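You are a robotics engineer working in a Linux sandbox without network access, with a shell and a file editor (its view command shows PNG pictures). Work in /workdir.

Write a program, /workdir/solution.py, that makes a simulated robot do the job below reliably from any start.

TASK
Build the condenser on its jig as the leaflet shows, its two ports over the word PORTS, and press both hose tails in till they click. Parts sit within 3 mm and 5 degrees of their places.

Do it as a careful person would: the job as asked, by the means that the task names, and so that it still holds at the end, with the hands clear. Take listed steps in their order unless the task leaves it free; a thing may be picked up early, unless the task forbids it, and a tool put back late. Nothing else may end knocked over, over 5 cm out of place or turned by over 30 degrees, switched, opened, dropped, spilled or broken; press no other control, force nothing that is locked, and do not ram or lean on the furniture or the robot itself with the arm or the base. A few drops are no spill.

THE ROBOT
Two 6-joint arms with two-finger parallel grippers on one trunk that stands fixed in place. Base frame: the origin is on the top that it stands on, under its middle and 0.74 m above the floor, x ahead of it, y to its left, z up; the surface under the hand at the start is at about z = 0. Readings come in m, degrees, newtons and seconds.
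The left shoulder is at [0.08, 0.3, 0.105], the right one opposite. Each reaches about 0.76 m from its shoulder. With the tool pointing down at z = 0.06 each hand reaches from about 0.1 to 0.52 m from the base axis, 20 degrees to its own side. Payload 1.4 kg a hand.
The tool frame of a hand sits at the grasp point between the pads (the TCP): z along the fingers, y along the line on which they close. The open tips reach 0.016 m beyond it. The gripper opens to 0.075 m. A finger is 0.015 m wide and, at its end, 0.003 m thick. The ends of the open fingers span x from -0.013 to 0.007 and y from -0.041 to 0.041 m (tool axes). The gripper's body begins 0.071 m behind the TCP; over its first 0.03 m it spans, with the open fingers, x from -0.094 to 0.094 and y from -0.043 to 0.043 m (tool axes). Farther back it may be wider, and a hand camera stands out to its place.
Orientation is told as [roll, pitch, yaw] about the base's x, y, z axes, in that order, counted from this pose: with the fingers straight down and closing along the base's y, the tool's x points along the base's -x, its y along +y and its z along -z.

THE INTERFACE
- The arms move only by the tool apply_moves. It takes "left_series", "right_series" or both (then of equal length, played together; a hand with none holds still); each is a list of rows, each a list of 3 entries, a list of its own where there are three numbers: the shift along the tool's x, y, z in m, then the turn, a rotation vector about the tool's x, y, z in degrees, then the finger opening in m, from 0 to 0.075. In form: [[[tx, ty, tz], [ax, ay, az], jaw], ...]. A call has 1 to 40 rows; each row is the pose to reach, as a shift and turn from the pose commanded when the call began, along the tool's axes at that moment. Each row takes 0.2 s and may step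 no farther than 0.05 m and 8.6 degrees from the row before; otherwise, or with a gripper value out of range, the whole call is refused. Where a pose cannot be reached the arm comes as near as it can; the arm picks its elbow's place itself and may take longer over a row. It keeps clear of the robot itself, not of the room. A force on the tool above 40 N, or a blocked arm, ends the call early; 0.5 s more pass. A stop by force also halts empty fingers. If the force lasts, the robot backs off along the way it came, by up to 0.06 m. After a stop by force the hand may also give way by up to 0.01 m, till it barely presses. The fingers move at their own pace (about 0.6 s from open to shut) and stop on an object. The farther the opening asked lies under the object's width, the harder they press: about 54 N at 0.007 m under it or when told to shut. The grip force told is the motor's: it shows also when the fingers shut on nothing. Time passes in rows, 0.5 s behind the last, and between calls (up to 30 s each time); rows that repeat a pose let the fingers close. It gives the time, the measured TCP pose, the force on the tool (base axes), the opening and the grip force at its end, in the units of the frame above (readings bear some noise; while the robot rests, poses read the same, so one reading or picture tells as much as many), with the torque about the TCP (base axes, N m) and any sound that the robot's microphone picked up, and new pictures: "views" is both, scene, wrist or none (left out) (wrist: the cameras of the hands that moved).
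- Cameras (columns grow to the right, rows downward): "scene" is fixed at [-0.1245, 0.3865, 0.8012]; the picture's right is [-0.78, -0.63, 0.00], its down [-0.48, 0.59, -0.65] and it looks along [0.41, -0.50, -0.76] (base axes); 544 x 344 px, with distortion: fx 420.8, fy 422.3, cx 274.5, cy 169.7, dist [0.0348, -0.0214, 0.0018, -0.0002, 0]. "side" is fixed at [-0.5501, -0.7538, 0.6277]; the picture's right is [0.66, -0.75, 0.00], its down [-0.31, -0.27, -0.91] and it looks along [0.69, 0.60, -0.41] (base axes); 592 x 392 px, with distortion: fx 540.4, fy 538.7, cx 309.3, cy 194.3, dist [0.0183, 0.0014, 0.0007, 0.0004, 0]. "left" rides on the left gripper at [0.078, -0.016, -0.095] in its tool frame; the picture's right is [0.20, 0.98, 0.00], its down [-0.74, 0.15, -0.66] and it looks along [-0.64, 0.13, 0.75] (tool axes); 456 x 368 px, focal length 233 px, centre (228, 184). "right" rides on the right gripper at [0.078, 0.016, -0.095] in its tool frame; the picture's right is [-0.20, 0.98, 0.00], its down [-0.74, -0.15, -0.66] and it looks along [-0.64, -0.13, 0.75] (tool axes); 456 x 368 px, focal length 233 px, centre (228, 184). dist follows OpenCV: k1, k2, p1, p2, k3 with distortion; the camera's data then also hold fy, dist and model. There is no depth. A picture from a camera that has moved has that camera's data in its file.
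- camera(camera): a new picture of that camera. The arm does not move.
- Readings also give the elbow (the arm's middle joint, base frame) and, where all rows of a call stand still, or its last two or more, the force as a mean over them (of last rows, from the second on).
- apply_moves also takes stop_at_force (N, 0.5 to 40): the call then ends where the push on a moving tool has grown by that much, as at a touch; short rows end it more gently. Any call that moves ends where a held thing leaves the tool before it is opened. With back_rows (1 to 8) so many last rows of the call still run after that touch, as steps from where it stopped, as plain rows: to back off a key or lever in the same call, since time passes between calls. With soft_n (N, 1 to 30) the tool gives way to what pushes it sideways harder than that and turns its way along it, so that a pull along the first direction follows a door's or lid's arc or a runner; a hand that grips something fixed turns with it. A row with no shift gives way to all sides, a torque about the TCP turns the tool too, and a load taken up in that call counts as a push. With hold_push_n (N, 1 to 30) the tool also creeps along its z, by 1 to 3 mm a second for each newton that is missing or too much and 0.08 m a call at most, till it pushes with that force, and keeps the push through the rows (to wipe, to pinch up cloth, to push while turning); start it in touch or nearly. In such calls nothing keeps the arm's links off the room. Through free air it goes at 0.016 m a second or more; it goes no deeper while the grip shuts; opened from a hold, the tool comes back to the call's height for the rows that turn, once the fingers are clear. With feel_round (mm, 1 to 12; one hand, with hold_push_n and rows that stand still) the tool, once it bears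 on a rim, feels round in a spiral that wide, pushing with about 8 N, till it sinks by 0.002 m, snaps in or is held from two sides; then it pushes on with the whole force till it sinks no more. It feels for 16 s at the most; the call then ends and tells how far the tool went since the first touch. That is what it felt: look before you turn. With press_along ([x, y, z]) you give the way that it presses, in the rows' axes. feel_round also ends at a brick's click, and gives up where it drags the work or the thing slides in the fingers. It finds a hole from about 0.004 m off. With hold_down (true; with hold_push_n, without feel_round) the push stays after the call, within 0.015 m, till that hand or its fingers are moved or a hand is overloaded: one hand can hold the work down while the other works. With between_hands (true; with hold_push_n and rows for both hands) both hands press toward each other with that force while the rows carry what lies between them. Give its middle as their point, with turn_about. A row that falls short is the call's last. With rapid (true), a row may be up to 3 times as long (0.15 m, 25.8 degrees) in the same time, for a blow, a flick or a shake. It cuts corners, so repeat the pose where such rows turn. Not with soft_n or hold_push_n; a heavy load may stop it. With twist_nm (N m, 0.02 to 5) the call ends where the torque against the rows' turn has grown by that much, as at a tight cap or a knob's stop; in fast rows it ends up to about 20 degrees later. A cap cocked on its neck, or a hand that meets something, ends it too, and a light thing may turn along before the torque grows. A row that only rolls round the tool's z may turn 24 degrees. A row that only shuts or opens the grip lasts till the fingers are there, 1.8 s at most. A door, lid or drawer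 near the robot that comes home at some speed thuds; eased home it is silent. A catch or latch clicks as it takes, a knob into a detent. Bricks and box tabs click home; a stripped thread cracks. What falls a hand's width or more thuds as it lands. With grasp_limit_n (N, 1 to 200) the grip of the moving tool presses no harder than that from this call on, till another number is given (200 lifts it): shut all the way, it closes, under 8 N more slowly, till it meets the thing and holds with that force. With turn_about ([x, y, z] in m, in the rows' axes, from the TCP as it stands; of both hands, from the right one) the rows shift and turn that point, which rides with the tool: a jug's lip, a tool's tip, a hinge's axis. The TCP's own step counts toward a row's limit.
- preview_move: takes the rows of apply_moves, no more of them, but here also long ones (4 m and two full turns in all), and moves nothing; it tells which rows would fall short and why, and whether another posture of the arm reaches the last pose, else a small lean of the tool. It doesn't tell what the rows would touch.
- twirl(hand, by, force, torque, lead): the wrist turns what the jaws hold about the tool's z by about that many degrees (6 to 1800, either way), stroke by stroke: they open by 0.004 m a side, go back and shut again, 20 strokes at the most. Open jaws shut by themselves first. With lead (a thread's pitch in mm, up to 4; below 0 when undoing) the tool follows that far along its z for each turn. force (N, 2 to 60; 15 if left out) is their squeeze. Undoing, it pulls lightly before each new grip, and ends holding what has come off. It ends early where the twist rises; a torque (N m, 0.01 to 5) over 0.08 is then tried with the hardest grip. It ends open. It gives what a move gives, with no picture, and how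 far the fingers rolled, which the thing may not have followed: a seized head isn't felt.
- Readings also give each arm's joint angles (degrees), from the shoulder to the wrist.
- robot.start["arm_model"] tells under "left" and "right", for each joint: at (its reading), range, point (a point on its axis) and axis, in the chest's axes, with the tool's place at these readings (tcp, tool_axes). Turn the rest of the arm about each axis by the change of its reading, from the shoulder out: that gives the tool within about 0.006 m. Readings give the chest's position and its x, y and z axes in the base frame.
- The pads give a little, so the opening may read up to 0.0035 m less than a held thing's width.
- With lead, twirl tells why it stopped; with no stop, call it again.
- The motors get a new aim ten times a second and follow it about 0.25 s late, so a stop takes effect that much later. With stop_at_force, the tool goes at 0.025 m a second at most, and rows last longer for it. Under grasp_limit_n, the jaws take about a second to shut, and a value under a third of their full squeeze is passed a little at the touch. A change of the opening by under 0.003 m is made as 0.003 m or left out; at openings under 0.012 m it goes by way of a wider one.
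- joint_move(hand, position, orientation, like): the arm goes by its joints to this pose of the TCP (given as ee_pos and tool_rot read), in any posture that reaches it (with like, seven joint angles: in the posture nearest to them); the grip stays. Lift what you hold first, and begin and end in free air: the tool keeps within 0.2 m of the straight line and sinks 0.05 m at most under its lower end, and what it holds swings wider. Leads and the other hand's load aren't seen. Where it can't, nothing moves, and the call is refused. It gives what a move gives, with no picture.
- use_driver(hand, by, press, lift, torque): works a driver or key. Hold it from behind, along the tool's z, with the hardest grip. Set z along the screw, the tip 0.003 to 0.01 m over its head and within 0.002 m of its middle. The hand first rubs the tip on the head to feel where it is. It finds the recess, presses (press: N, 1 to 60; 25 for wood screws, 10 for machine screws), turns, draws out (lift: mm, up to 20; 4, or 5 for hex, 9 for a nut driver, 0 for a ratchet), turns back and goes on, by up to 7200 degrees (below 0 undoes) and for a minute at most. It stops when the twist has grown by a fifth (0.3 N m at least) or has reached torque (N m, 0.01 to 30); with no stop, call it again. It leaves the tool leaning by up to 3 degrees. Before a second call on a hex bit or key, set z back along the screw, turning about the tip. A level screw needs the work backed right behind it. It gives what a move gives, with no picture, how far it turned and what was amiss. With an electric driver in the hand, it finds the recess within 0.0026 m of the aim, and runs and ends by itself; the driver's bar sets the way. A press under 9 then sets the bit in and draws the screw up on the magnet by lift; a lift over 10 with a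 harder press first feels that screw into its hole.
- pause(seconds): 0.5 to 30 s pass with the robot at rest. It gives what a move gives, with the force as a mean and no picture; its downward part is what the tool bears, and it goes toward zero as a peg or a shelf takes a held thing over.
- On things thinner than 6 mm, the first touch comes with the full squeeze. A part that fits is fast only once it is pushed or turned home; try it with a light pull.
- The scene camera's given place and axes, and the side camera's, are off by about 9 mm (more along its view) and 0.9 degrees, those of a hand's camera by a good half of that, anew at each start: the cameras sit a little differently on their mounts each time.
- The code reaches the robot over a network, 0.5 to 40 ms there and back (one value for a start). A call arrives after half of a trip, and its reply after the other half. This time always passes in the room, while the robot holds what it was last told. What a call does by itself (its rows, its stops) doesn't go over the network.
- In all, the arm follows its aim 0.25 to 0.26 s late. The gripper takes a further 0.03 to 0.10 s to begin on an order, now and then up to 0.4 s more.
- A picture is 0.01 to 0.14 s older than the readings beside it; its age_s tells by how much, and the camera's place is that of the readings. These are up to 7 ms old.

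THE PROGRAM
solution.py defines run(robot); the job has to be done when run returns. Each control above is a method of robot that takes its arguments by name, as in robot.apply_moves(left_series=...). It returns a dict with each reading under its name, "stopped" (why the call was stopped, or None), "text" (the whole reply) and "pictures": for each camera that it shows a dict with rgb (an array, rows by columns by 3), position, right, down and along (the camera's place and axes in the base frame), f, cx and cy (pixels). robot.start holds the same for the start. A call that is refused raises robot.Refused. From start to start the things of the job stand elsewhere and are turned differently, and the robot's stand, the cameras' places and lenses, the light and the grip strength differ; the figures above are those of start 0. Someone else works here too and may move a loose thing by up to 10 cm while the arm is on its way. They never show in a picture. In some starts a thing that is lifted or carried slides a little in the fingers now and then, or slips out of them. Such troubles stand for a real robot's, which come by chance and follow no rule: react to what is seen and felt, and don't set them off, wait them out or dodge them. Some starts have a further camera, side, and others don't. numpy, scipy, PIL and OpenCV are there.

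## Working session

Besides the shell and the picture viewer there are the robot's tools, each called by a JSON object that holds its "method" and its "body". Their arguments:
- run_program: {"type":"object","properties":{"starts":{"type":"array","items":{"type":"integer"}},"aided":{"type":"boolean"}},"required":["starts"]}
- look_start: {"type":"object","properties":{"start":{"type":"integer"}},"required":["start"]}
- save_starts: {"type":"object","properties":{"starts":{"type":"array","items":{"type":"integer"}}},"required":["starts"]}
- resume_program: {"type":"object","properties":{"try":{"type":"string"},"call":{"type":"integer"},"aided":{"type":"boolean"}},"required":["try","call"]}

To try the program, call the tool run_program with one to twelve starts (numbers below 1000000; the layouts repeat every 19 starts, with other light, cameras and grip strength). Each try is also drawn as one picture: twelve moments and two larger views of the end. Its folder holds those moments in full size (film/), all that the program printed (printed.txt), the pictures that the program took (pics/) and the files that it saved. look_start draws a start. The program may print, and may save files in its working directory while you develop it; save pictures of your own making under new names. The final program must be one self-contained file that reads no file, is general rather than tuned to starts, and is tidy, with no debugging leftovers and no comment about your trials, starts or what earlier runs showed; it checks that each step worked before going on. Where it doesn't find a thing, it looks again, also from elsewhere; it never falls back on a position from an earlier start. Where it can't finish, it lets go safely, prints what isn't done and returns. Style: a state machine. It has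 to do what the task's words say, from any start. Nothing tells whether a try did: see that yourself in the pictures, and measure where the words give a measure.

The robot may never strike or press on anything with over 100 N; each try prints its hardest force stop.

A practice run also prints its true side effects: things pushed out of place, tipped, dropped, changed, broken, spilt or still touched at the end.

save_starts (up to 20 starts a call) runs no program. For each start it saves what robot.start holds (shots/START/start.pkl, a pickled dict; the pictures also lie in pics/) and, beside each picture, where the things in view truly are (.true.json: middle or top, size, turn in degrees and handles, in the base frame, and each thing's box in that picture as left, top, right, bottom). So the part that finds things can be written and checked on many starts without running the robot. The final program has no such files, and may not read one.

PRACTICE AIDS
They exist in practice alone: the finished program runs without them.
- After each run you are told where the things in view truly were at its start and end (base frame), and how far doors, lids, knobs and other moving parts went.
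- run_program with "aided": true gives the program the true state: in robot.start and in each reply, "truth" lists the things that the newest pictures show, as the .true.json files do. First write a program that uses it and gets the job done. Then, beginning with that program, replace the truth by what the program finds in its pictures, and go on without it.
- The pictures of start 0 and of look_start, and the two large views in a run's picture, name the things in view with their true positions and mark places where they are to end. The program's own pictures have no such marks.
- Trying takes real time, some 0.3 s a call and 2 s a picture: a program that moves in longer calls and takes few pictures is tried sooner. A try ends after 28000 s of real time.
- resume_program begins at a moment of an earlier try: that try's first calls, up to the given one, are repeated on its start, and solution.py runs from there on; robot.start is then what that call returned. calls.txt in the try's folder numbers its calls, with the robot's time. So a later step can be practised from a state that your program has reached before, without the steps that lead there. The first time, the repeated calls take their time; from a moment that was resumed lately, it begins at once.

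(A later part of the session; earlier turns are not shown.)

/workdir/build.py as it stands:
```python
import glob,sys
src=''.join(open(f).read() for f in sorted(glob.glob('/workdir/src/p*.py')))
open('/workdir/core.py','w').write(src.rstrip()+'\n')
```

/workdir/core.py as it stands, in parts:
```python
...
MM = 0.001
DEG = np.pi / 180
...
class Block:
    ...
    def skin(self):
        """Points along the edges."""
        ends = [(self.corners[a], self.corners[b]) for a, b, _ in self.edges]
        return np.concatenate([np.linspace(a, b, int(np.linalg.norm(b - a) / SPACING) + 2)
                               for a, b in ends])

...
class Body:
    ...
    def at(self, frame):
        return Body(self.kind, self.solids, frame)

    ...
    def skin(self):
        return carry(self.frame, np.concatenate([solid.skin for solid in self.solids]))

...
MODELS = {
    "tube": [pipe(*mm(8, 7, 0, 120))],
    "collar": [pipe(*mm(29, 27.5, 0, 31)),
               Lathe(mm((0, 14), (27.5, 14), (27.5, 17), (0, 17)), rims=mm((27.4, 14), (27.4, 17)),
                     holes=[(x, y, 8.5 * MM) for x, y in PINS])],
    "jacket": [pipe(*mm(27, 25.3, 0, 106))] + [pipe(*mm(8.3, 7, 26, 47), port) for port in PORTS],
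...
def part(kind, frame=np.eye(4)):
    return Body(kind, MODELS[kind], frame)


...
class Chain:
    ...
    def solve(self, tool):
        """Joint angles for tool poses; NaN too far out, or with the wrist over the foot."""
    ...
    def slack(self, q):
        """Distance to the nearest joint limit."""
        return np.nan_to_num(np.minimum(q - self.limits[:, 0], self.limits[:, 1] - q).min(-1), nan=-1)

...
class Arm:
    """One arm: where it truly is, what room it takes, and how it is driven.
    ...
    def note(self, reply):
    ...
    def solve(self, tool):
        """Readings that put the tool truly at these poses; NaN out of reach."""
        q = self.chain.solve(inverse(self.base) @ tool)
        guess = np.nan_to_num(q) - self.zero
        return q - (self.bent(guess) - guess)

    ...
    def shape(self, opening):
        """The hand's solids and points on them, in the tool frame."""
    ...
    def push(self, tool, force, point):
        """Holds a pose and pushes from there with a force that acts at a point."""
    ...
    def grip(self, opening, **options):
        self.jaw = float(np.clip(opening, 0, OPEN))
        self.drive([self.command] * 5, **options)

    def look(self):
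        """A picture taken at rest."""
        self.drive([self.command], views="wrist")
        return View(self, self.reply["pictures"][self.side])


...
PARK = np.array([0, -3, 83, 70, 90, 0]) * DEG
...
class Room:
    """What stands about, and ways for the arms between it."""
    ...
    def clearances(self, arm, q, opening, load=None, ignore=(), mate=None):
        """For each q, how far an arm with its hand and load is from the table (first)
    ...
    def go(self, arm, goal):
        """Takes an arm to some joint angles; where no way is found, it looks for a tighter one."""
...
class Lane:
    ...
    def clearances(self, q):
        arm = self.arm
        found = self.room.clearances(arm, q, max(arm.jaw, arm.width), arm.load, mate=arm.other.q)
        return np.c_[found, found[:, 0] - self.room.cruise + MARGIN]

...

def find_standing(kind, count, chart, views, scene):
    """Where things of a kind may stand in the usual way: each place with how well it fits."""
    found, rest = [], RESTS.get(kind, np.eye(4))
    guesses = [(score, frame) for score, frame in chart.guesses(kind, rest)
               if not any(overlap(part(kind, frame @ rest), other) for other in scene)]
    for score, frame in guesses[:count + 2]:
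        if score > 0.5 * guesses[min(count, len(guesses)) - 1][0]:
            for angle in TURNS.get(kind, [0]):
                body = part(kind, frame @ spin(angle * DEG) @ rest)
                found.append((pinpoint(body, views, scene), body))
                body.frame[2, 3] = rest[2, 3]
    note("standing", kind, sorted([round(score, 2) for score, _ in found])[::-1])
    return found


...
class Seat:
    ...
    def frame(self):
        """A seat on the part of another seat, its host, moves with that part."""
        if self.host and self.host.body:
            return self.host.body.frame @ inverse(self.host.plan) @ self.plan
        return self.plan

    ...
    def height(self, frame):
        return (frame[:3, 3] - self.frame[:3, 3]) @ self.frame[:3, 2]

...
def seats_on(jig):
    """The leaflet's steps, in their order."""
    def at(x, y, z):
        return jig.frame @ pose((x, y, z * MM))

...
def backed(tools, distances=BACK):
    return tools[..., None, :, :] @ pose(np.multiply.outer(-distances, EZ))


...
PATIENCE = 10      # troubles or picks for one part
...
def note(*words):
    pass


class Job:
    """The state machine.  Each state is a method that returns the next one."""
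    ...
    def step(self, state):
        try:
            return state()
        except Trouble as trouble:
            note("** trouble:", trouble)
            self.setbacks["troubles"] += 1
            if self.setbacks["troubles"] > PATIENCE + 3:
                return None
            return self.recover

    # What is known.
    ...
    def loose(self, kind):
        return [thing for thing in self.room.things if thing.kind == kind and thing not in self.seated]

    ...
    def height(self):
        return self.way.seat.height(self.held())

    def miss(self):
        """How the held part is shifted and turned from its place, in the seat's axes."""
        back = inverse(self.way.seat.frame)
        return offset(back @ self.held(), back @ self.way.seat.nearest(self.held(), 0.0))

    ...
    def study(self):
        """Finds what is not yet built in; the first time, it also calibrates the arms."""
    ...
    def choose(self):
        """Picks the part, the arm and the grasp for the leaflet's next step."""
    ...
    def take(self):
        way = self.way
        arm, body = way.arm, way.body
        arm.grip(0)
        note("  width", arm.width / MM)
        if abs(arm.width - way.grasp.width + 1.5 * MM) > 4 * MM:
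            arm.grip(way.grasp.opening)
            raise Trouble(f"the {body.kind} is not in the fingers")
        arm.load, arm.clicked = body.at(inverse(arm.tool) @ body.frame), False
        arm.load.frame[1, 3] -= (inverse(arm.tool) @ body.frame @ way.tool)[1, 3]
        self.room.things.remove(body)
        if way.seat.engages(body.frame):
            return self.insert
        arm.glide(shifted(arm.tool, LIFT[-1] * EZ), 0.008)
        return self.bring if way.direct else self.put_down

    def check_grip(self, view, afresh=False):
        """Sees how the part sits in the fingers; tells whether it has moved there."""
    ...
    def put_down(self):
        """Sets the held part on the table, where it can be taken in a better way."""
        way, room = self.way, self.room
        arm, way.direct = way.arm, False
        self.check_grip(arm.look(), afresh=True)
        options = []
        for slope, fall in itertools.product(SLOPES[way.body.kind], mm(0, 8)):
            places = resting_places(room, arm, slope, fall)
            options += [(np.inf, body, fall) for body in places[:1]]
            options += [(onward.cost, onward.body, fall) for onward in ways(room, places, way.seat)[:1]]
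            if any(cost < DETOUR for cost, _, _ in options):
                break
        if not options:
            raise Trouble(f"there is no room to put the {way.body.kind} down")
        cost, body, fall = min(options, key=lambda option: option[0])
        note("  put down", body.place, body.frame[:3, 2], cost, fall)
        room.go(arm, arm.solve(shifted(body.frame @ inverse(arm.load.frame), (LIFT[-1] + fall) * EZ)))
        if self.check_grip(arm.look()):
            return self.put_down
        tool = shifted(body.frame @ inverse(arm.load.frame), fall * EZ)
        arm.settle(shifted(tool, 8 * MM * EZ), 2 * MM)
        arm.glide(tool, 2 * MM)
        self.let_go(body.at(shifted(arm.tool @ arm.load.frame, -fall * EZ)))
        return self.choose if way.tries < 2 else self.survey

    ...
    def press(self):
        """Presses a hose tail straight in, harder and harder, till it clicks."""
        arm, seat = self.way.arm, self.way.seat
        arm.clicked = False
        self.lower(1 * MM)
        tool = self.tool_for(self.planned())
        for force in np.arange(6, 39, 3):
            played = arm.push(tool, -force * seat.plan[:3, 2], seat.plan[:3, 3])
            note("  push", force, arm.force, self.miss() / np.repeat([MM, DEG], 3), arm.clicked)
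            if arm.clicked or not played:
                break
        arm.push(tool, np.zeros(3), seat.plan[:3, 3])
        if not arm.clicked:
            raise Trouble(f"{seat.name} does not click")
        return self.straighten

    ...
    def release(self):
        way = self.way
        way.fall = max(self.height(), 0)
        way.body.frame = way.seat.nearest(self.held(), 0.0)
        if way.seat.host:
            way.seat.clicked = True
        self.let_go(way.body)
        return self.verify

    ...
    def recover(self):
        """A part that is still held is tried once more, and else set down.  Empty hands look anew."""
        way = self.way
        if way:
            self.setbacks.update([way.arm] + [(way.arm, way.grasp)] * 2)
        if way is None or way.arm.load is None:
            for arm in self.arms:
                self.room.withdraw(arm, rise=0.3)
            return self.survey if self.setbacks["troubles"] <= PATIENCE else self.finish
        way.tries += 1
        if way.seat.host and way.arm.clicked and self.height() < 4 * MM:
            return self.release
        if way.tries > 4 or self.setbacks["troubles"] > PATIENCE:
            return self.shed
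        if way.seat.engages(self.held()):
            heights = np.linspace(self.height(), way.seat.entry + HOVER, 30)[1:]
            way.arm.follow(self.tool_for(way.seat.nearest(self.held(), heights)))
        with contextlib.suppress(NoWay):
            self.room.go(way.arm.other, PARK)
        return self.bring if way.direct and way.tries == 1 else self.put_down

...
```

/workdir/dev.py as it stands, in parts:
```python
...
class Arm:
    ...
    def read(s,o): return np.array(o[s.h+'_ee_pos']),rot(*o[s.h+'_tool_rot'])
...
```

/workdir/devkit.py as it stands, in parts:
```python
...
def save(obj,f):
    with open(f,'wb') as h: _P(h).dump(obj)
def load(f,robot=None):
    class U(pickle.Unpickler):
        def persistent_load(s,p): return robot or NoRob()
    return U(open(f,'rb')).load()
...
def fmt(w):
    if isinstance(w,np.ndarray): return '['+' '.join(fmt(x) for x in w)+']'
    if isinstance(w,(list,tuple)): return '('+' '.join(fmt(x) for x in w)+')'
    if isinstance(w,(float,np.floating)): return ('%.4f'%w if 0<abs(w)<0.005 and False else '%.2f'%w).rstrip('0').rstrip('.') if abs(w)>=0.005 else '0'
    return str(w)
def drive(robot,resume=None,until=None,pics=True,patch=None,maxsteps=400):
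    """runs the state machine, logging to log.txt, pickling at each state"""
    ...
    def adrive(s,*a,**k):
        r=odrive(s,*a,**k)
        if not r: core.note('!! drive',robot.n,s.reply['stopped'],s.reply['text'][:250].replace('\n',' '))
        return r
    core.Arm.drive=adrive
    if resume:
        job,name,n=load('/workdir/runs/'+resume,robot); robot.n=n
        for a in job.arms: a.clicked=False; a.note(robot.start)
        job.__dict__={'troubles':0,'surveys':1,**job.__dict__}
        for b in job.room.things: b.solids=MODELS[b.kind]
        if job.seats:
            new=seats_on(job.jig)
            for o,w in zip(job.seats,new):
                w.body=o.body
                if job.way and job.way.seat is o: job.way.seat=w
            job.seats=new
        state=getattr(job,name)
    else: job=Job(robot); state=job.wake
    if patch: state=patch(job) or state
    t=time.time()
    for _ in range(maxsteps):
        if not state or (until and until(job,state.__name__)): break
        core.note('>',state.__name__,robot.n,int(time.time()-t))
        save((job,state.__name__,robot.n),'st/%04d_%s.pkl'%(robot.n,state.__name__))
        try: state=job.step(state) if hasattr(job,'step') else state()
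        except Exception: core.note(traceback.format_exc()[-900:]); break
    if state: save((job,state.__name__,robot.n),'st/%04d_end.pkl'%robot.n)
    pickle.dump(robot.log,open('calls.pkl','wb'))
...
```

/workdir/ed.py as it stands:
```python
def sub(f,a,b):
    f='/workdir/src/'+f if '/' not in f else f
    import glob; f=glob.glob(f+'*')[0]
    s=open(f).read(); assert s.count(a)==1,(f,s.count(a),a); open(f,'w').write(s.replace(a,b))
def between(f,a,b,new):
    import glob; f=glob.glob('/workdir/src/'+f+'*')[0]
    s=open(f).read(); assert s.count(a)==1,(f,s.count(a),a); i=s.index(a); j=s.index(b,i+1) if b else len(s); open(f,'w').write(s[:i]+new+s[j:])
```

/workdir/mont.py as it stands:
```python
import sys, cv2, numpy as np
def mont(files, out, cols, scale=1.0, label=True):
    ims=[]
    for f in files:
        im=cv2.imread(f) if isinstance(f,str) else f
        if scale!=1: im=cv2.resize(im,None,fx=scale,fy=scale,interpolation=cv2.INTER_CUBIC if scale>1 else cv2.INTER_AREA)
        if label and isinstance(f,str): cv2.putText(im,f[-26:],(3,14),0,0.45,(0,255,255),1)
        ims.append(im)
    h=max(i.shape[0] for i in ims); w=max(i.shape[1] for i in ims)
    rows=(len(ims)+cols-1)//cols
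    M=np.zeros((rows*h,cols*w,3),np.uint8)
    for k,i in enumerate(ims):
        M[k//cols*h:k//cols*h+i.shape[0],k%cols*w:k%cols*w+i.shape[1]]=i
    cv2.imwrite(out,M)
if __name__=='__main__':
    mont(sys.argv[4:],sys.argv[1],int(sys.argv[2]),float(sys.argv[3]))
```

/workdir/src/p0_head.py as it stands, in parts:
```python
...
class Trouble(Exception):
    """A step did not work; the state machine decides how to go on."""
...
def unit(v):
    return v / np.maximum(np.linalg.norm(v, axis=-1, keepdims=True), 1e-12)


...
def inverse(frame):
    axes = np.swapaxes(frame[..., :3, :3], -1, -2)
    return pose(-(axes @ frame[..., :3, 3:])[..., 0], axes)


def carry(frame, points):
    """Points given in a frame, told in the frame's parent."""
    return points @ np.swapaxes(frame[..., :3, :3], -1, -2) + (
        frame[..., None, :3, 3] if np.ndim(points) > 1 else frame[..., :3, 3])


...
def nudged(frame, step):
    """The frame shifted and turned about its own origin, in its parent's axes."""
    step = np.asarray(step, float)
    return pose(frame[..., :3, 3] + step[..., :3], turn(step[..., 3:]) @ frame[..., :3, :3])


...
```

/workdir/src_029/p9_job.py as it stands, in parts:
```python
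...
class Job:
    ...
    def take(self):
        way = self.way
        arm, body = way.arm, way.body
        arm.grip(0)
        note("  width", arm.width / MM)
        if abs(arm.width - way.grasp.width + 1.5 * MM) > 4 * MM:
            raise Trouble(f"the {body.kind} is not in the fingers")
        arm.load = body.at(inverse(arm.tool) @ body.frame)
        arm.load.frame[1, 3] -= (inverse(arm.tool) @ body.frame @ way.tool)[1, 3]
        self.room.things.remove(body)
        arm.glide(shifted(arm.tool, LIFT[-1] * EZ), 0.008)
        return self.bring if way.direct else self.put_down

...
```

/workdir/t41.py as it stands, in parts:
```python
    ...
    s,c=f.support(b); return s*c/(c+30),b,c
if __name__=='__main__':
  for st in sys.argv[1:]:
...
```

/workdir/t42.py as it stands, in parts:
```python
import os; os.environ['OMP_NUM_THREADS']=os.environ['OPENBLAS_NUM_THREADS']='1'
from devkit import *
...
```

```bash
cd /workdir && cat > e4.py <<'EOF'
from ed import *
sub('p9','''        except Trouble as trouble:
            note("** trouble:", trouble)
            self.setbacks["troubles"] += 1
            if self.setbacks["troubles"] > PATIENCE + 3:
                return None
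            return self.recover
''','''        except (Trouble, ValueError, LookupError) as trouble:
            note("** trouble:", trouble, *([] if isinstance(trouble, Trouble) else [__import__("traceback").format_exc()[-900:]]))
            self.setbacks["troubles"] += 1
            return self.recover if self.setbacks["troubles"] <= PATIENCE + 3 else None
''')
sub('p9','''        if self.check_grip(arm.look()):
            return self.bring
''','''        if self.check_grip(arm.look()):
            raise Trouble(f"{seat.name} has slid in the fingers")
''')
sub('p9','''        if self.check_grip(arm.look()):
            return self.put_down
        tool =''','''        self.check_grip(arm.look())
        tool =''')
sub('p9','''        if way.seat.host:
            way.seat.clicked = True
''','')
sub('p9','''        if way.seat.host and way.arm.clicked and self.height() < 4 * MM:
''','''        if way.seat.clicked:
''')
sub('p9','''            note("  push", force, arm.force, self.miss() / np.repeat([MM, DEG], 3), arm.clicked)
            if arm.clicked or not played:
                break
        arm.push(tool, np.zeros(3), seat.plan[:3, 3])
        if not arm.clicked:
''','''            note("  push", force, arm.force, self.miss() / np.repeat([MM, DEG], 3), arm.clicked)
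            seat.clicked = arm.clicked
            if seat.clicked or not played:
                break
        arm.push(tool, np.zeros(3), seat.plan[:3, 3])
        if not seat.clicked:
''')
sub('p9','arm.load, arm.clicked = body.at(inverse(arm.tool) @ body.frame), False','arm.load = body.at(inverse(arm.tool) @ body.frame)')
sub('/workdir/devkit.py',"job.__dict__={'troubles':0,'surveys':1,**job.__dict__}","""job.__dict__={'setbacks':Counter(),'surveys':1,**job.__dict__}
        if job.way: job.way.__dict__={'tries':0,**job.way.__dict__}""")
sub('/workdir/devkit.py',"w.body=o.body\n","w.body=o.body; w.clicked=getattr(o,'clicked',False)\n")
sub('/workdir/devkit.py',"    if patch: state=patch(job) or state\n","    if patch: state=patch(job) or state\n")
open('/workdir/devkit.py','a').write('''
def inject(job,seats,seed=0,tilt=50):
    """dev: lets the part for these seat numbers fall once, during the first sweep of its carry"""
    todo=set(seats); rng=np.random.default_rng(seed); osweep=core.Arm.sweep
    def sweep(s,goal):
        k=job.seats.index(job.way.seat) if job.way else None
        if s.load is None or k not in todo: return osweep(s,goal)
        todo.discard(k)
        for _ in range(300):
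            t=nudged(s.tool,np.r_[rng.normal(size=2)*0.03,rng.uniform(0.01,0.06),unit(rng.normal(size=3)*[1,1,0.5])*tilt*DEG*rng.uniform(0.6,1.2)])
            q=s.solve(t)
            if s.chain.slack(q)>3*DEG and job.room.clearances(s,q[None],s.width,s.load,mate=s.other.q).min()>0.02: break
        else: q=s.q
        core.Arm.sweep=osweep
        try: job.room.go(s,q)
        except Trouble: pass
        core.Arm.sweep=sweep
        core.note('!! injected drop',s.load.kind,(s.tool@s.load.frame)[:3,3]/MM,(s.tool@s.load.frame)[:3,2])
        load,s.load=s.load,None; s.grip(0.075); s.grip(0); s.load=load; s.drive([s.command])
    core.Arm.sweep=sweep
''')
EOF
python3 e4.py && python3 build.py && cat > t44.py <<'EOF'
# all 19 layouts: ways for each seat in order, offline
import os; os.environ['OMP_NUM_THREADS']=os.environ['OPENBLAS_NUM_THREADS']='1'
from devkit import *
def layout(s):
    f=glob.glob(f'runs/0*_start{s}/found.pkl'); f=[x for x in f if '009_' in x or '010_' in x][0]
    cal,things=load(f); arms=cal.arms
    job=Job.__new__(Job); job.arms=arms; arms[0].other,arms[1].other=arms[1],arms[0]
    for a in arms: a.q=PARK.copy(); a.command=PARK.copy(); a.width=0; a.load=None; a.shapes={}; a.jaw=0.0
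    job.room=Room(arms); job.room.things=things
    for b in things: b.solids=MODELS[b.kind]
    job.jig=[t for t in things if t.kind=='jig'][0]; job.seats=seats_on(job.jig); job.setbacks=Counter(); job.way=None
    return job
def seat_it(job,seat,body):
    body.frame=seat.frame.copy(); seat.body=body
if __name__=='__main__':
  for s in map(int,sys.argv[1:]):
    job=layout(s); out=[]; t=time.time()
    for seat in job.seats:
        try: job.choose()
        except Trouble as e: out.append(f'[{e}]'); 
        else:
            w=job.way; out.append(f"{seat.kind[:2]}:{w.arm.side[0]}{w.grasp.name}{w.cost:.1f}{'' if w.direct else '*'}".replace(' ',''))
        L=job.loose(seat.kind)
        if L: seat_it(job,seat,job.way.body if job.way.body in L else L[0])
        else: seat.body=part(seat.kind,seat.frame); job.room.things.append(seat.body)
        job.setbacks.clear()
    print(s,' '.join(out),int(time.time()-t),flush=True)
EOF
(python3 t44.py 0 1 2 3 4 5 6 7 8 > /tmp/a.txt 2>&1 &  python3 t44.py 9 10 11 12 13 14 15 16 18 > /tmp/b.txt 2>&1; wait); cat /tmp/a.txt /tmp/b.txt
```

```text
0 tu:r(110,25)0.5 tu:r(110,25)1.1 tu:r(110,25)1.9 tu:r(110,35)3.4 co:l(22,-33)4.8 ja:r(80,40)1.2 ta:r(7,-78)2.3* [there is no way to take the upper hose tail] co:r(22,-33)3.5 co:r(64,30)0.4 25
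1 tu:r(110,25)0.4 tu:r(110,25)0.8 tu:r(110,25)1.7 tu:r(110,35)3.9 [there is no way to take the lower collar] ja:r(80,40)0.8 [there is no way to take the lower hose tail] [there is no way to take the upper hose tail] [there is no way to take the upper collar] co:r(64,30)0.4 20
2 tu:l(110,35)0.9 tu:r(110,35)1.4 tu:r(110,45)2.8 tu:r(110,45)4.0 co:l(22,-33)3.7 ja:r(80,40)0.8 ta:r(7,-78)2.4 ta:r(7,-90)1.6* co:r(22,-33)2.4 co:l(64,50)1.2 20
3 tu:r(110,25)0.7 tu:r(110,35)1.4 tu:r(110,35)2.4 tu:r(110,45)4.1 co:r(22,-33)4.2 ja:r(80,40)0.8 ta:rends3.9* [there is no way to take the upper hose tail] [there is no way to take the upper collar] co:r(64,30)0.4 14
4 tu:l(110,35)0.9 tu:r(110,35)1.6 tu:r(110,45)2.8 tu:r(110,55)4.2 co:l(22,-33)6.3 ja:r(80,40)0.8 ta:r(7,-78)3.0 ta:rends5.2* [there is no way to take the upper collar] co:r(64,30)0.4 14
5 tu:l(110,35)0.9 tu:r(110,35)1.5 tu:r(110,45)2.8 tu:r(110,45)4.0 co:r(22,-33)3.7 ja:r(80,40)0.8 [there is no way to take the lower hose tail] [there is no way to take the upper hose tail] co:r(22,-33)3.1 co:r(64,30)0.4 20
6 tu:r(110,35)0.8 tu:r(110,35)1.4 tu:r(110,45)2.8 tu:r(110,55)4.4 co:r(22,-33)4.2 ja:r(80,40)0.8 ta:r(7,-55)4.1 ta:r(7,-78)2.7 co:r(22,-33)3.0 co:r(64,30)0.4 17
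7 tu:r(110,35)0.9 tu:r(110,45)1.9 tu:r(110,45)2.9 tu:r(110,55)4.3 co:r(22,-33)3.8 ja:r(80,40)0.8 ta:r(7,-65)2.5 [there is no way to take the upper hose tail] co:l(22,-33)3.7 co:r(64,30)0.4 16
8 tu:l(110,35)0.8 tu:r(110,35)1.5 tu:r(110,35)2.4 tu:r(110,45)4.0 co:r(22,-33)3.3 ja:r(80,40)0.8 ta:r(7,-105)1.5* ta:rends3.0* co:r(20,20)3.8 co:r(64,30)0.4 16
9 tu:r(110,35)0.9 tu:r(110,45)1.9 tu:r(110,55)3.5 tu:r(110,55)4.3 [there is no way to take the lower collar] ja:r(80,40)0.8 ta:r(7,-78)2.8 [there is no way to take the upper hose tail] [there is no way to take the upper collar] co:r(64,30)0.4 15
10 tu:l(110,25)0.4 tu:r(110,25)1.0 tu:r(110,25)1.8 tu:r(110,35)3.5 co:l(22,-33)5.5 ja:r(80,40)0.8 ta:l(7,-65)2.2 [there is no way to take the upper hose tail] co:r(20,20)3.9 co:r(64,30)0.4 17
11 tu:l(110,25)0.5 tu:r(110,35)1.4 tu:l(110,-25)2.6 tu:r(110,45)3.9 co:l(22,-33)5.3 ja:r(80,40)0.8 ta:r(7,-78)2.9 ta:r(7,-105)2.0* [there is no way to take the upper collar] co:r(64,30)0.4 18
12 tu:l(110,25)0.4 tu:r(110,35)1.4 tu:r(110,35)2.3 tu:r(110,35)3.5 co:l(22,-33)3.4 ja:r(80,40)0.8 ta:l(7,105)1.9 ta:r(7,-65)2.0 co:l(22,-33)2.1 co:r(64,30)0.4 22
13 tu:r(110,25)0.4 tu:r(110,35)1.3 tu:r(110,45)2.8 tu:l(110,25)4.0 co:l(22,-33)4.0 ja:r(80,40)0.8 ta:r(7,-48)2.2 ta:r(7,-120)3.8* co:l(20,35)4.3 co:r(64,30)0.4 21
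14 tu:l(110,35)0.8 tu:r(110,35)1.6 tu:r(110,35)2.5 tu:r(110,35)3.8 co:r(22,-33)3.2 ja:r(80,40)0.8 ta:l(7,-48)2.0 [there is no way to take the upper hose tail] co:r(22,-33)1.9 co:r(64,30)0.4 22
15 tu:r(110,25)0.5 tu:r(110,25)1.0 tu:r(110,35)2.3 tu:r(110,35)3.9 co:r(22,-33)1.6* ja:r(80,40)0.8 [there is no way to take the lower hose tail] [there is no way to take the upper hose tail] [there is no way to take the upper collar] co:r(64,30)0.4 18
16 tu:l(110,25)0.4 tu:l(110,25)1.1 tu:l(110,-25)2.7 tu:l(110,25)4.0 co:l(22,-33)4.1 ja:r(80,40)0.8 ta:r(7,-65)1.7 ta:r(7,-48)2.2 co:r(20,-26)3.0 co:r(64,30)0.4 16
18 tu:l(110,25)0.4 tu:l(110,25)1.1 tu:l(110,-25)2.6 tu:r(110,45)3.9 co:l(22,-33)3.9 ja:r(80,40)0.9 ta:r(7,-65)2.2 ta:r(7,-90)4.4 co:l(22,-33)2.6 co:l(64,30)0.4 17
```

```bash
cd /workdir && cat > t45.py <<'EOF'
from t44 import *
for s,kind in ((9,'collar'),(1,'collar'),(1,'tail'),(5,'tail'),(0,'tail')):
    job=layout(s); room=job.room
    for b in job.loose(kind):
        print(s,kind,b.place/MM,b.frame[:3,2],b.skin()[:,2].min()/MM)
        for arm in job.arms:
            best=[]
            for g in GRASPS[kind]:
                tools=b.frame@g.tools
                low=carry(tools,arm.shape(g.opening)[1])[...,2].min(1)
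                q=arm.solve(backed(tools)); sl=arm.chain.slack(q).min(1)
                for k in np.flatnonzero((sl>2*DEG)&(low>-0.002)):
                    c=room.clearances(arm,q[k],g.opening).min(0); best.append((c.min(),g.name,k,c.argmin(),low[k]))
            best.sort(key=lambda e:-e[0])
            names=['table','elbowtable','outreach','self','wristball','footR','footL','walls','pole0','pole1']+[t.kind for t in room.things]
            print('   ',arm.side,[(round(c/MM,1),n,int(k),names[i],round(l/MM,1)) for c,n,k,i,l in best[:3]])
EOF
python3 t45.py | sed 's/np.float64//g'
```

```text
9 collar [108.13 100.29  -3.92] [0. 0. 1.] -3.916438663919627
    right [((0.2), (20, 35), 13, 'table', (0.1)), ((0.2), (20, 35), 12, 'table', (0.1)), ((0.1), (20, 35), 11, 'table', (0.1))]
    left [((0.8), (22, -33), 0, 'collar', (2.5)), ((0.1), (20, 35), 29, 'table', (0.1)), ((0.1), (20, 35), 28, 'table', (0.1))]
9 collar [233.29  84.47  -4.42] [0. 0. 1.] -4.421303938530219
    right [((2.0), (22, -33), 27, 'table', (2.0)), ((2.0), (22, -33), 26, 'table', (2.0)), ((2.0), (22, -33), 25, 'table', (2.0))]
    left [((2.0), (22, -33), 18, 'table', (2.0)), ((2.0), (22, -33), 17, 'table', (2.0)), ((2.0), (22, -33), 35, 'table', (2.0))]
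1 collar [473.29 259.42  -6.35] [0. 0. 1.] -6.349645703820385
    right []
    left [((0.0), (22, -33), 4, 'table', (0.1)), ((0.0), (22, -33), 5, 'table', (0.1)), ((0.0), (22, -33), 6, 'table', (0.1))]
1 collar [471.14 149.5   -6.36] [0. 0. 1.] -6.362951889457551
    right []
    left [((0.0), (22, -33), 22, 'table', (0.0)), ((0.0), (22, -33), 21, 'table', (0.0)), ((0.0), (22, -33), 20, 'table', (0.0))]
1 tail [ 189.4  -343.25    8.68] [-0.94  0.34  0.  ] -0.8510390332375963
    right [((-1.1), (25, -120), 1, 'table', (-1.1)), ((-2.0), (7, -120), 1, 'table', (-2.0)), ((-4.0), (25, -120), 0, 'self', (2.4))]
    left [((-5.9), 'ends', 23, 'footR', (0.5))]
1 tail [ 259.63 -159.24    7.5 ] [-0.86 -0.51  0.  ] -2.0269568703923735
    right [((1.0), (25, -90), 0, 'table', (1.0)), ((0.9), (7, -78), 0, 'table', (0.9)), ((0.9), (25, -78), 0, 'table', (0.9))]
    left [((-1.2), 'ends', 20, 'jig', (-0.3)), ((-1.6), 'ends', 21, 'jig', (-0.6)), ((-1.8), 'ends', 22, 'jig', (-0.7))]
5 tail [ 260.69 -211.94    8.04] [-0.92 -0.39  0.  ] -1.482890176601635
    right [((1.7), (7, -105), 0, 'table', (1.7)), ((1.7), (25, -105), 0, 'table', (1.7)), ((1.5), (7, -90), 0, 'table', (1.5))]
    left [((0.2), 'ends', 20, 'table', (0.2)), ((-0.1), 'ends', 21, 'table', (-0.1)), ((-13.6), 'ends', 22, 'cone', (-0.1))]
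5 tail [ 268.9  -282.08    8.  ] [-0.99 -0.16  0.  ] -1.5266464427312036
    right [((1.5), 'ends', 18, 'table', (1.5)), ((1.5), 'ends', 18, 'table', (1.5)), ((0.9), 'ends', 17, 'table', (0.9))]
    left [((-0.2), 'ends', 22, 'table', (-0.2)), ((-0.4), 'ends', 23, 'table', (-0.4))]
0 tail [ 172.95 -312.15   10.84] [-0.82  0.57  0.  ] 1.3114539804912098
    right [((0.4), (25, -105), 1, 'footR', (0.9)), ((0.2), (7, -120), 1, 'table', (0.2)), ((0.1), (25, -120), 1, 'footR', (1.0))]
    left [((-25.3), 'ends', 23, 'footR', (2.5)), ((-37.0), (7, -55), 1, 'footR', (-0.4)), ((-44.6), (25, -55), 1, 'footR', (0.5))]
0 tail [ 166.74 -167.81    9.99] [-0.91 -0.42  0.  ] 0.4666740336212796
    right [((3.6), (7, -105), 0, 'table', (3.6)), ((3.6), (25, -105), 0, 'table', (3.6)), ((3.5), (7, -90), 0, 'table', (3.5))]
    left [((3.6), (25, -105), 0, 'table', (3.6)), ((3.6), (7, -105), 0, 'table', (3.6)), ((0.1), (25, -105), 1, 'table', (0.1))]
```

```bash
cd /workdir && mkdir -p lays && cat > t46.py <<'EOF'
import os; os.environ['OMP_NUM_THREADS']=os.environ['OPENBLAS_NUM_THREADS']='1'
from devkit import *
for s in map(int,sys.argv[1:]):
    L=[]; core.note=lambda *w: L.append(' '.join(fmt(x) for x in w))
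    f=sorted(glob.glob(f'runs/028_start{s}/st/*_study.pkl')+glob.glob(f'runs/025_start{s}/st/*_study.pkl')*0)
    if f: job,_,_=load(f[0]); job.setbacks=Counter()
    else:
        f=[x for x in glob.glob(f'runs/0*_start{s}/found.pkl') if '009_' in x or '010_' in x][0]
        cal,things=load(f); arms=cal.arms
        job=Job.__new__(Job); job.arms=arms; arms[0].other,arms[1].other=arms[1],arms[0]
        for a in arms: a.q=PARK.copy(); a.command=PARK.copy(); a.width=0; a.load=None; a.shapes={}; a.jaw=0.0
        job.room=Room(arms); job.views=cal.views; job.seats=[]; job.setbacks=Counter(); job.way=None; job.surveys=1
    t=time.time()
    try: job.study()
    except Trouble as e: L.append(str(e))
    save(job,f'lays/{s}.pkl')
    print(s,int(time.time()-t),' | '.join(l[:60].replace('standing ','') if not l.startswith('fallen') else l for l in L if not l.startswith('found')),len(job.room.things),flush=True)
EOF
(python3 t46.py 0 1 2 3 4 5 6 7 8 > /tmp/a.txt 2>&1 &  python3 t46.py 9 10 11 12 13 14 15 16 18 > /tmp/b.txt 2>&1; wait); cat /tmp/a.txt /tmp/b.txt
```

```text
0 24 leaflet (0.38) | board (0.54 0.25) | pegs (0.4 0.34 0.41 0.45) | jacket (0.38 0.13) | cone (0.43 0.13 0.12) | collar (0.39 0.39 0.34 0.34 0.33 0.32) | tail (0.38 0.34 0.24 0.21) | jig (0.33 0.02) 17
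1 20 leaflet (0.46) | board (0.53 0.11) | pegs (0.46 0.44 0.43 0.45) | jacket (0.44 0.15) | cone (0.52 0.14 0.13) | collar (0.43 0.43 0.42 0.4 0.37 0.36) | tail (0.38 0.38 0.22 0.18) | jig (0.37 0.03) 17
2 26 leaflet (0.36) | board (0.53) | pegs (0.44 0.41 0.4 0.4) | jacket (0.41 0.13 0.12) | cone (0.46 0.25 0.21) | collar (0.38 0.37 0.37 0.36 0.36 0.34) | tail (0.37 0.37 0.21 0.2) | jig (0.34 0.08 0.02) 17
3 48 leaflet (0.4 0.17 0.04) | board (0.5 0.07) | pegs (0.42 0.4 0.4 0.43) | jacket (0.44 0.07) | cone (0.49 0.12 0.12) | collar (0.37 0.36 0.36 0.35 0.32 0.32) | tail (0.38 0.31 0.23 0.2) | jig (0.32) | fallen tail ((0.33 [319.93 -413.86 9.89] [-0.98 -0.18 0]) (0.32 [319.92 -413.54 9.53] [-0.98 -0.19 0]) (0.18 [296.09 -417.76 10.51] [0.98 0.21 0]) (0.21 [296.83 -418.57 11] [0.98 0.21 0])) 17
4 27 leaflet (0.46) | board (0.51 0.24) | pegs (0.49 0.46 0.45 0.48) | jacket (0.44 0.17 0.16) | cone (0.54 0.27 0.13) | collar (0.42 0.42 0.41 0.4 0.37 0.37) | tail (0.41 0.37 0.25 0.21) | jig (0.37 0.09 0.03) 17
5 25 leaflet (0.46) | board (0.49 0.07) | pegs (0.51 0.48 0.43 0.47) | jacket (0.46 0.15 0.14) | cone (0.48 0.24 0.11) | collar (0.43 0.43 0.41 0.41 0.39 0.36) | tail (0.4 0.39 0.24 0.23) | jig (0.37 0.03 0.02) 17
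6 28 leaflet (0.48 0.11 0.03) | board (0.5) | pegs (0.45 0.41 0.36 0.42) | jacket (0.47 0.16) | cone (0.53 0.13 0.09) | collar (0.39 0.39 0.35 0.34 0.33 0.33) | tail (0.41 0.38 0.24 0.24) | jig (0.36) 17
7 47 leaflet (0.44 0.08 0.05) | board (0.47 0.23) | pegs (0.47 0.45 0.43 0.47) | jacket (0.45 0.15 0.09) | cone (0.48 0.12 0.12) | collar (0.39 0.39 0.39 0.39 0.35 0.35) | tail (0.34 0.32 0.22 0.21) | jig (0.36) | fallen tail ((0.33 [165.1 -248.11 9.53] [-1 0.08 0]) (0.33 [165.17 -248.02 9.84] [-1 0.08 0]) (0.2 [141.57 -247.93 10.5] [1 -0.06 0]) (0.21 [141.59 -244.9 10.4] [0.99 -0.15 0])) 17
8 53 leaflet (0.4) | board (0.49 0.23) | pegs (0.39 0.36 0.38 0.38) | jacket (0.35 0.15 0.12) | cone (0.4 0.25 0.23) | collar (0.35 0.35 0.31 0.3 0.3 0.29) | tail (0.36 0.33 0.22 0.21 0.13 0.12 0.12 0.11) | jig (0.31 0.1) | fallen collar ((0.33 [191.46 -90.01 0] [0 0 1]) (0.33 [191.38 -90.13 0] [0 0 1]) (0.31 [191.25 -90.18 0] [0 0 1]) (0.31 [191.23 -90.03 0] [0 0 1]) (0.31 [191.44 -89.95 0] [0 0 1]) (0.33 [191.31 -89.98 0] [0 0 1])) 17
9 40 leaflet (0.38 0.09 0.03) | board (0.51) | pegs (0.47 0.42 0.45 0.46) | jacket (0.44 0.11 0.08) | cone (0.44 0.13 0.11) | collar (0.36 0.36 0.36 0.36 0.33 0.29) | tail (0.35 0.31 0.22 0.18) | jig (0.37 0.08) | fallen tail ((0.27 [284.43 -383.64 10.97] [-1 0.02 0]) (0.31 [284.21 -383.71 9.61] [-1 0.02 0]) (0.21 [260.97 -381.53 12.17] [0.99 0.13 -0.09]) (0.21 [261.22 -383 11.27] [0.99 0.04 -0.11])) 17
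10 25 leaflet (0.43) | board (0.52) | pegs (0.37 0.37 0.37 0.42) | jacket (0.41 0.07 0.07) | cone (0.44 0.2 0.1) | collar (0.39 0.38 0.37 0.33 0.33 0.33) | tail (0.35 0.35 0.23 0.2) | jig (0.33) 17
11 26 leaflet (0.46) | board (0.48) | pegs (0.45 0.4 0.4 0.44) | jacket (0.46 0.16 0.08) | cone (0.51 0.12 0.09) | collar (0.39 0.38 0.38 0.37 0.34 0.34) | tail (0.4 0.39 0.24 0.23) | jig (0.35 0.09) 17
12 28 leaflet (0.41) | board (0.49) | pegs (0.45 0.42 0.41 0.46) | jacket (0.41 0.17) | cone (0.51 0.24 0.1) | collar (0.4 0.4 0.4 0.37 0.36 0.35) | tail (0.39 0.33 0.26 0.16) | jig (0.35 0.09 0.04) 17
13 30 leaflet (0.33 0.23) | board (0.47 0.13) | pegs (0.46 0.43 0.4 0.43) | jacket (0.41 0.17 0.11) | cone (0.48 0.25 0.1) | collar (0.39 0.39 0.37 0.35 0.34 0.34) | tail (0.35 0.34 0.2 0.2) | jig (0.35 0.08 0.04) 17
14 29 leaflet (0.39) | board (0.52) | pegs (0.49 0.44 0.45 0.48) | jacket (0.45 0.14 0.13) | cone (0.5 0.24 0.2) | collar (0.42 0.41 0.39 0.39 0.37 0.36) | tail (0.42 0.35 0.28 0.2) | jig (0.37 0.03) 17
15 28 leaflet (0.44 0.23) | board (0.5 0.1) | pegs (0.49 0.47 0.47 0.45) | jacket (0.44 0.09 0.09) | cone (0.49 0.15 0.11) | collar (0.43 0.43 0.41 0.37 0.36 0.34) | tail (0.36 0.36 0.24 0.22) | jig (0.38) 17
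16 26 leaflet (0.44 0.17 0.02) | board (0.51 0.09) | pegs (0.51 0.43 0.43 0.5) | jacket (0.46 0.15 0.1) | cone (0.5 0.3 0.11) | collar (0.42 0.41 0.4 0.4 0.38 0.36) | tail (0.38 0.36 0.22 0.21) | jig (0.38 0.04) 17
18 25 leaflet (0.49) | board (0.55) | pegs (0.45 0.46 0.47 0.47) | jacket (0.49 0.15 0.1) | cone (0.53 0.14 0.12) | collar (0.44 0.42 0.39 0.38 0.38 0.37) | tail (0.43 0.39 0.26 0.22) | jig (0.38) 17
```

```bash
cd /workdir && python3 - <<'EOF'
s=open('t44.py').read()
i=s.index("    f=glob.glob("); j=s.index("    return job")
s=s[:i]+"""    job=load(f'lays/{s}.pkl'); job.setbacks=Counter(); job.way=None
    for a in job.arms: a.q=PARK.copy(); a.command=PARK.copy(); a.width=0; a.load=None; a.shapes={}; a.jaw=0.0
"""+s[j:]
open('t44.py','w').write(s)
EOF
(python3 t44.py 0 1 2 3 4 5 6 7 8 > /tmp/a.txt 2>&1 &  python3 t44.py 9 10 11 12 13 14 15 16 18 > /tmp/b.txt 2>&1; wait); cat /tmp/a.txt /tmp/b.txt
```

```text
0 tu:l(110,25)0.4 tu:r(110,25)1.1 tu:r(110,35)2.3 tu:r(110,35)3.4 co:l(22,-33)4.3 ja:r(80,40)1.2 ta:r(7,-78)2.3* [there is no way to take the upper hose tail] co:r(22,-33)2.8 co:r(64,30)0.4 32
1 tu:r(110,25)0.4 tu:r(110,25)0.8 tu:r(110,25)1.8 tu:r(110,35)3.9 co:l(22,-33)4.1 ja:r(80,40)0.8 [there is no way to take the lower hose tail] [there is no way to take the upper hose tail] co:l(22,-33)2.7 co:r(64,30)0.4 24
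2 tu:l(110,35)0.9 tu:r(110,35)1.4 tu:r(110,45)2.8 tu:r(110,55)4.2 co:l(22,-33)3.8 ja:r(80,40)0.8 ta:r(7,-78)2.8 ta:r(7,-78)3.4 co:r(22,-33)2.2 co:l(64,50)1.1 25
3 tu:r(110,35)0.9 tu:r(110,35)1.4 tu:r(110,35)2.5 tu:r(110,45)4.1 co:r(22,-33)3.6 ja:r(80,40)0.8 ta:rends3.6* ta:rends4.3* co:r(22,-33)2.6 co:r(64,30)0.4 21
4 tu:l(110,35)0.9 tu:r(110,45)1.9 tu:r(110,45)2.8 tu:r(110,55)4.2 co:r(22,-33)3.8 ja:r(80,40)0.8 ta:r(7,-65)2.6 ta:rends5.4* co:l(20,35)5.3 co:r(64,30)0.4 22
5 tu:l(110,35)0.9 tu:r(110,35)1.5 tu:r(110,45)2.8 tu:r(110,45)4.0 co:r(22,-33)3.6 ja:r(80,40)0.8 ta:r(7,-105)1.7* ta:rends3.6* co:r(22,-33)2.6 co:r(64,30)0.4 25
6 tu:r(110,35)0.8 tu:r(110,45)1.9 tu:r(110,55)3.5 tu:l(110,45)4.5 co:r(22,-33)3.7 ja:r(80,40)0.8 ta:r(7,-55)3.7 ta:r(7,-78)2.5 co:r(22,-33)2.4 co:r(64,30)0.4 16
7 tu:l(110,35)0.9 tu:r(110,35)1.4 tu:r(110,45)2.8 tu:r(110,55)4.3 co:r(22,-33)3.6 ja:r(80,40)0.8 ta:r(7,-65)2.6 [there is no way to take the upper hose tail] co:l(22,-33)3.1 co:r(64,30)0.4 23
8 tu:l(110,35)0.8 tu:r(110,35)1.4 tu:r(110,35)2.4 tu:r(110,45)4.0 co:r(22,-33)3.6 ja:r(80,40)0.8 ta:r(7,-105)1.9* ta:r(7,-120)2.4* co:r(20,20)3.8 co:r(64,30)0.4 24
9 tu:r(110,35)0.9 tu:r(110,45)1.9 tu:r(110,55)3.5 tu:r(110,55)4.3 co:r(22,-33)3.3 ja:r(80,40)0.8 ta:r(7,-78)2.7 ta:r(7,-78)3.1 co:r(22,-33)2.3 co:r(64,30)0.4 23
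10 tu:l(110,25)0.4 tu:r(110,25)1.0 tu:r(110,35)2.3 tu:r(110,35)3.5 co:l(22,-33)3.4 ja:r(80,40)0.8 ta:l(7,-65)2.3 ta:r(7,-78)2.7 co:r(20,-26)3.9 co:r(64,30)0.4 26
11 tu:l(110,25)0.5 tu:r(110,35)1.4 tu:l(110,-25)2.5 tu:r(110,45)3.9 co:r(22,-33)4.2 ja:r(80,40)0.8 ta:r(7,-78)2.7 ta:r(7,-105)1.9* co:l(20,-26)3.5 co:r(64,30)0.4 23
12 tu:l(110,25)0.4 tu:r(110,35)1.4 tu:r(110,35)2.3 tu:r(110,35)3.5 co:l(22,-33)3.4 ja:r(80,40)0.8 ta:l(7,-65)2.5 ta:l(7,105)2.6 co:l(22,-33)2.2 co:r(64,30)0.4 25
13 tu:r(110,25)0.4 tu:r(110,35)1.3 tu:r(110,45)2.8 tu:l(110,25)4.0 co:l(22,-33)4.0 ja:r(80,40)0.8 ta:r(7,-48)2.7 ta:r(7,-120)4.1* co:l(20,35)4.0 co:r(64,30)0.4 22
14 tu:l(110,35)0.8 tu:r(110,35)1.5 tu:r(110,35)2.4 tu:r(110,45)4.0 co:r(22,-33)3.4 ja:r(80,40)0.8 ta:r(7,-78)2.7 [there is no way to take the upper hose tail] co:r(22,-33)2.0 co:r(64,30)0.4 24
15 tu:r(110,25)0.5 tu:r(110,25)1.0 tu:r(110,35)2.3 tu:r(110,35)3.9 co:l(22,-33)1.1* ja:r(80,40)0.8 ta:r(7,-90)1.7* [there is no way to take the upper hose tail] co:r(22,-33)2.4 co:r(64,30)0.4 21
16 tu:l(110,25)0.5 tu:l(110,25)1.1 tu:r(110,45)2.8 tu:l(110,25)4.0 co:l(22,-33)3.8 ja:r(80,40)0.8 ta:r(7,-65)2.3 ta:r(7,-65)2.3 co:l(20,-26)3.8 co:r(64,30)0.4 26
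18 tu:l(110,25)0.4 tu:l(110,25)1.1 tu:l(110,-25)2.6 tu:l(110,25)3.9 co:l(22,-33)3.5 ja:r(80,40)0.9 ta:r(7,-65)2.3 ta:r(7,-90)1.7* co:l(22,-33)2.6 co:l(64,30)0.4 20
```

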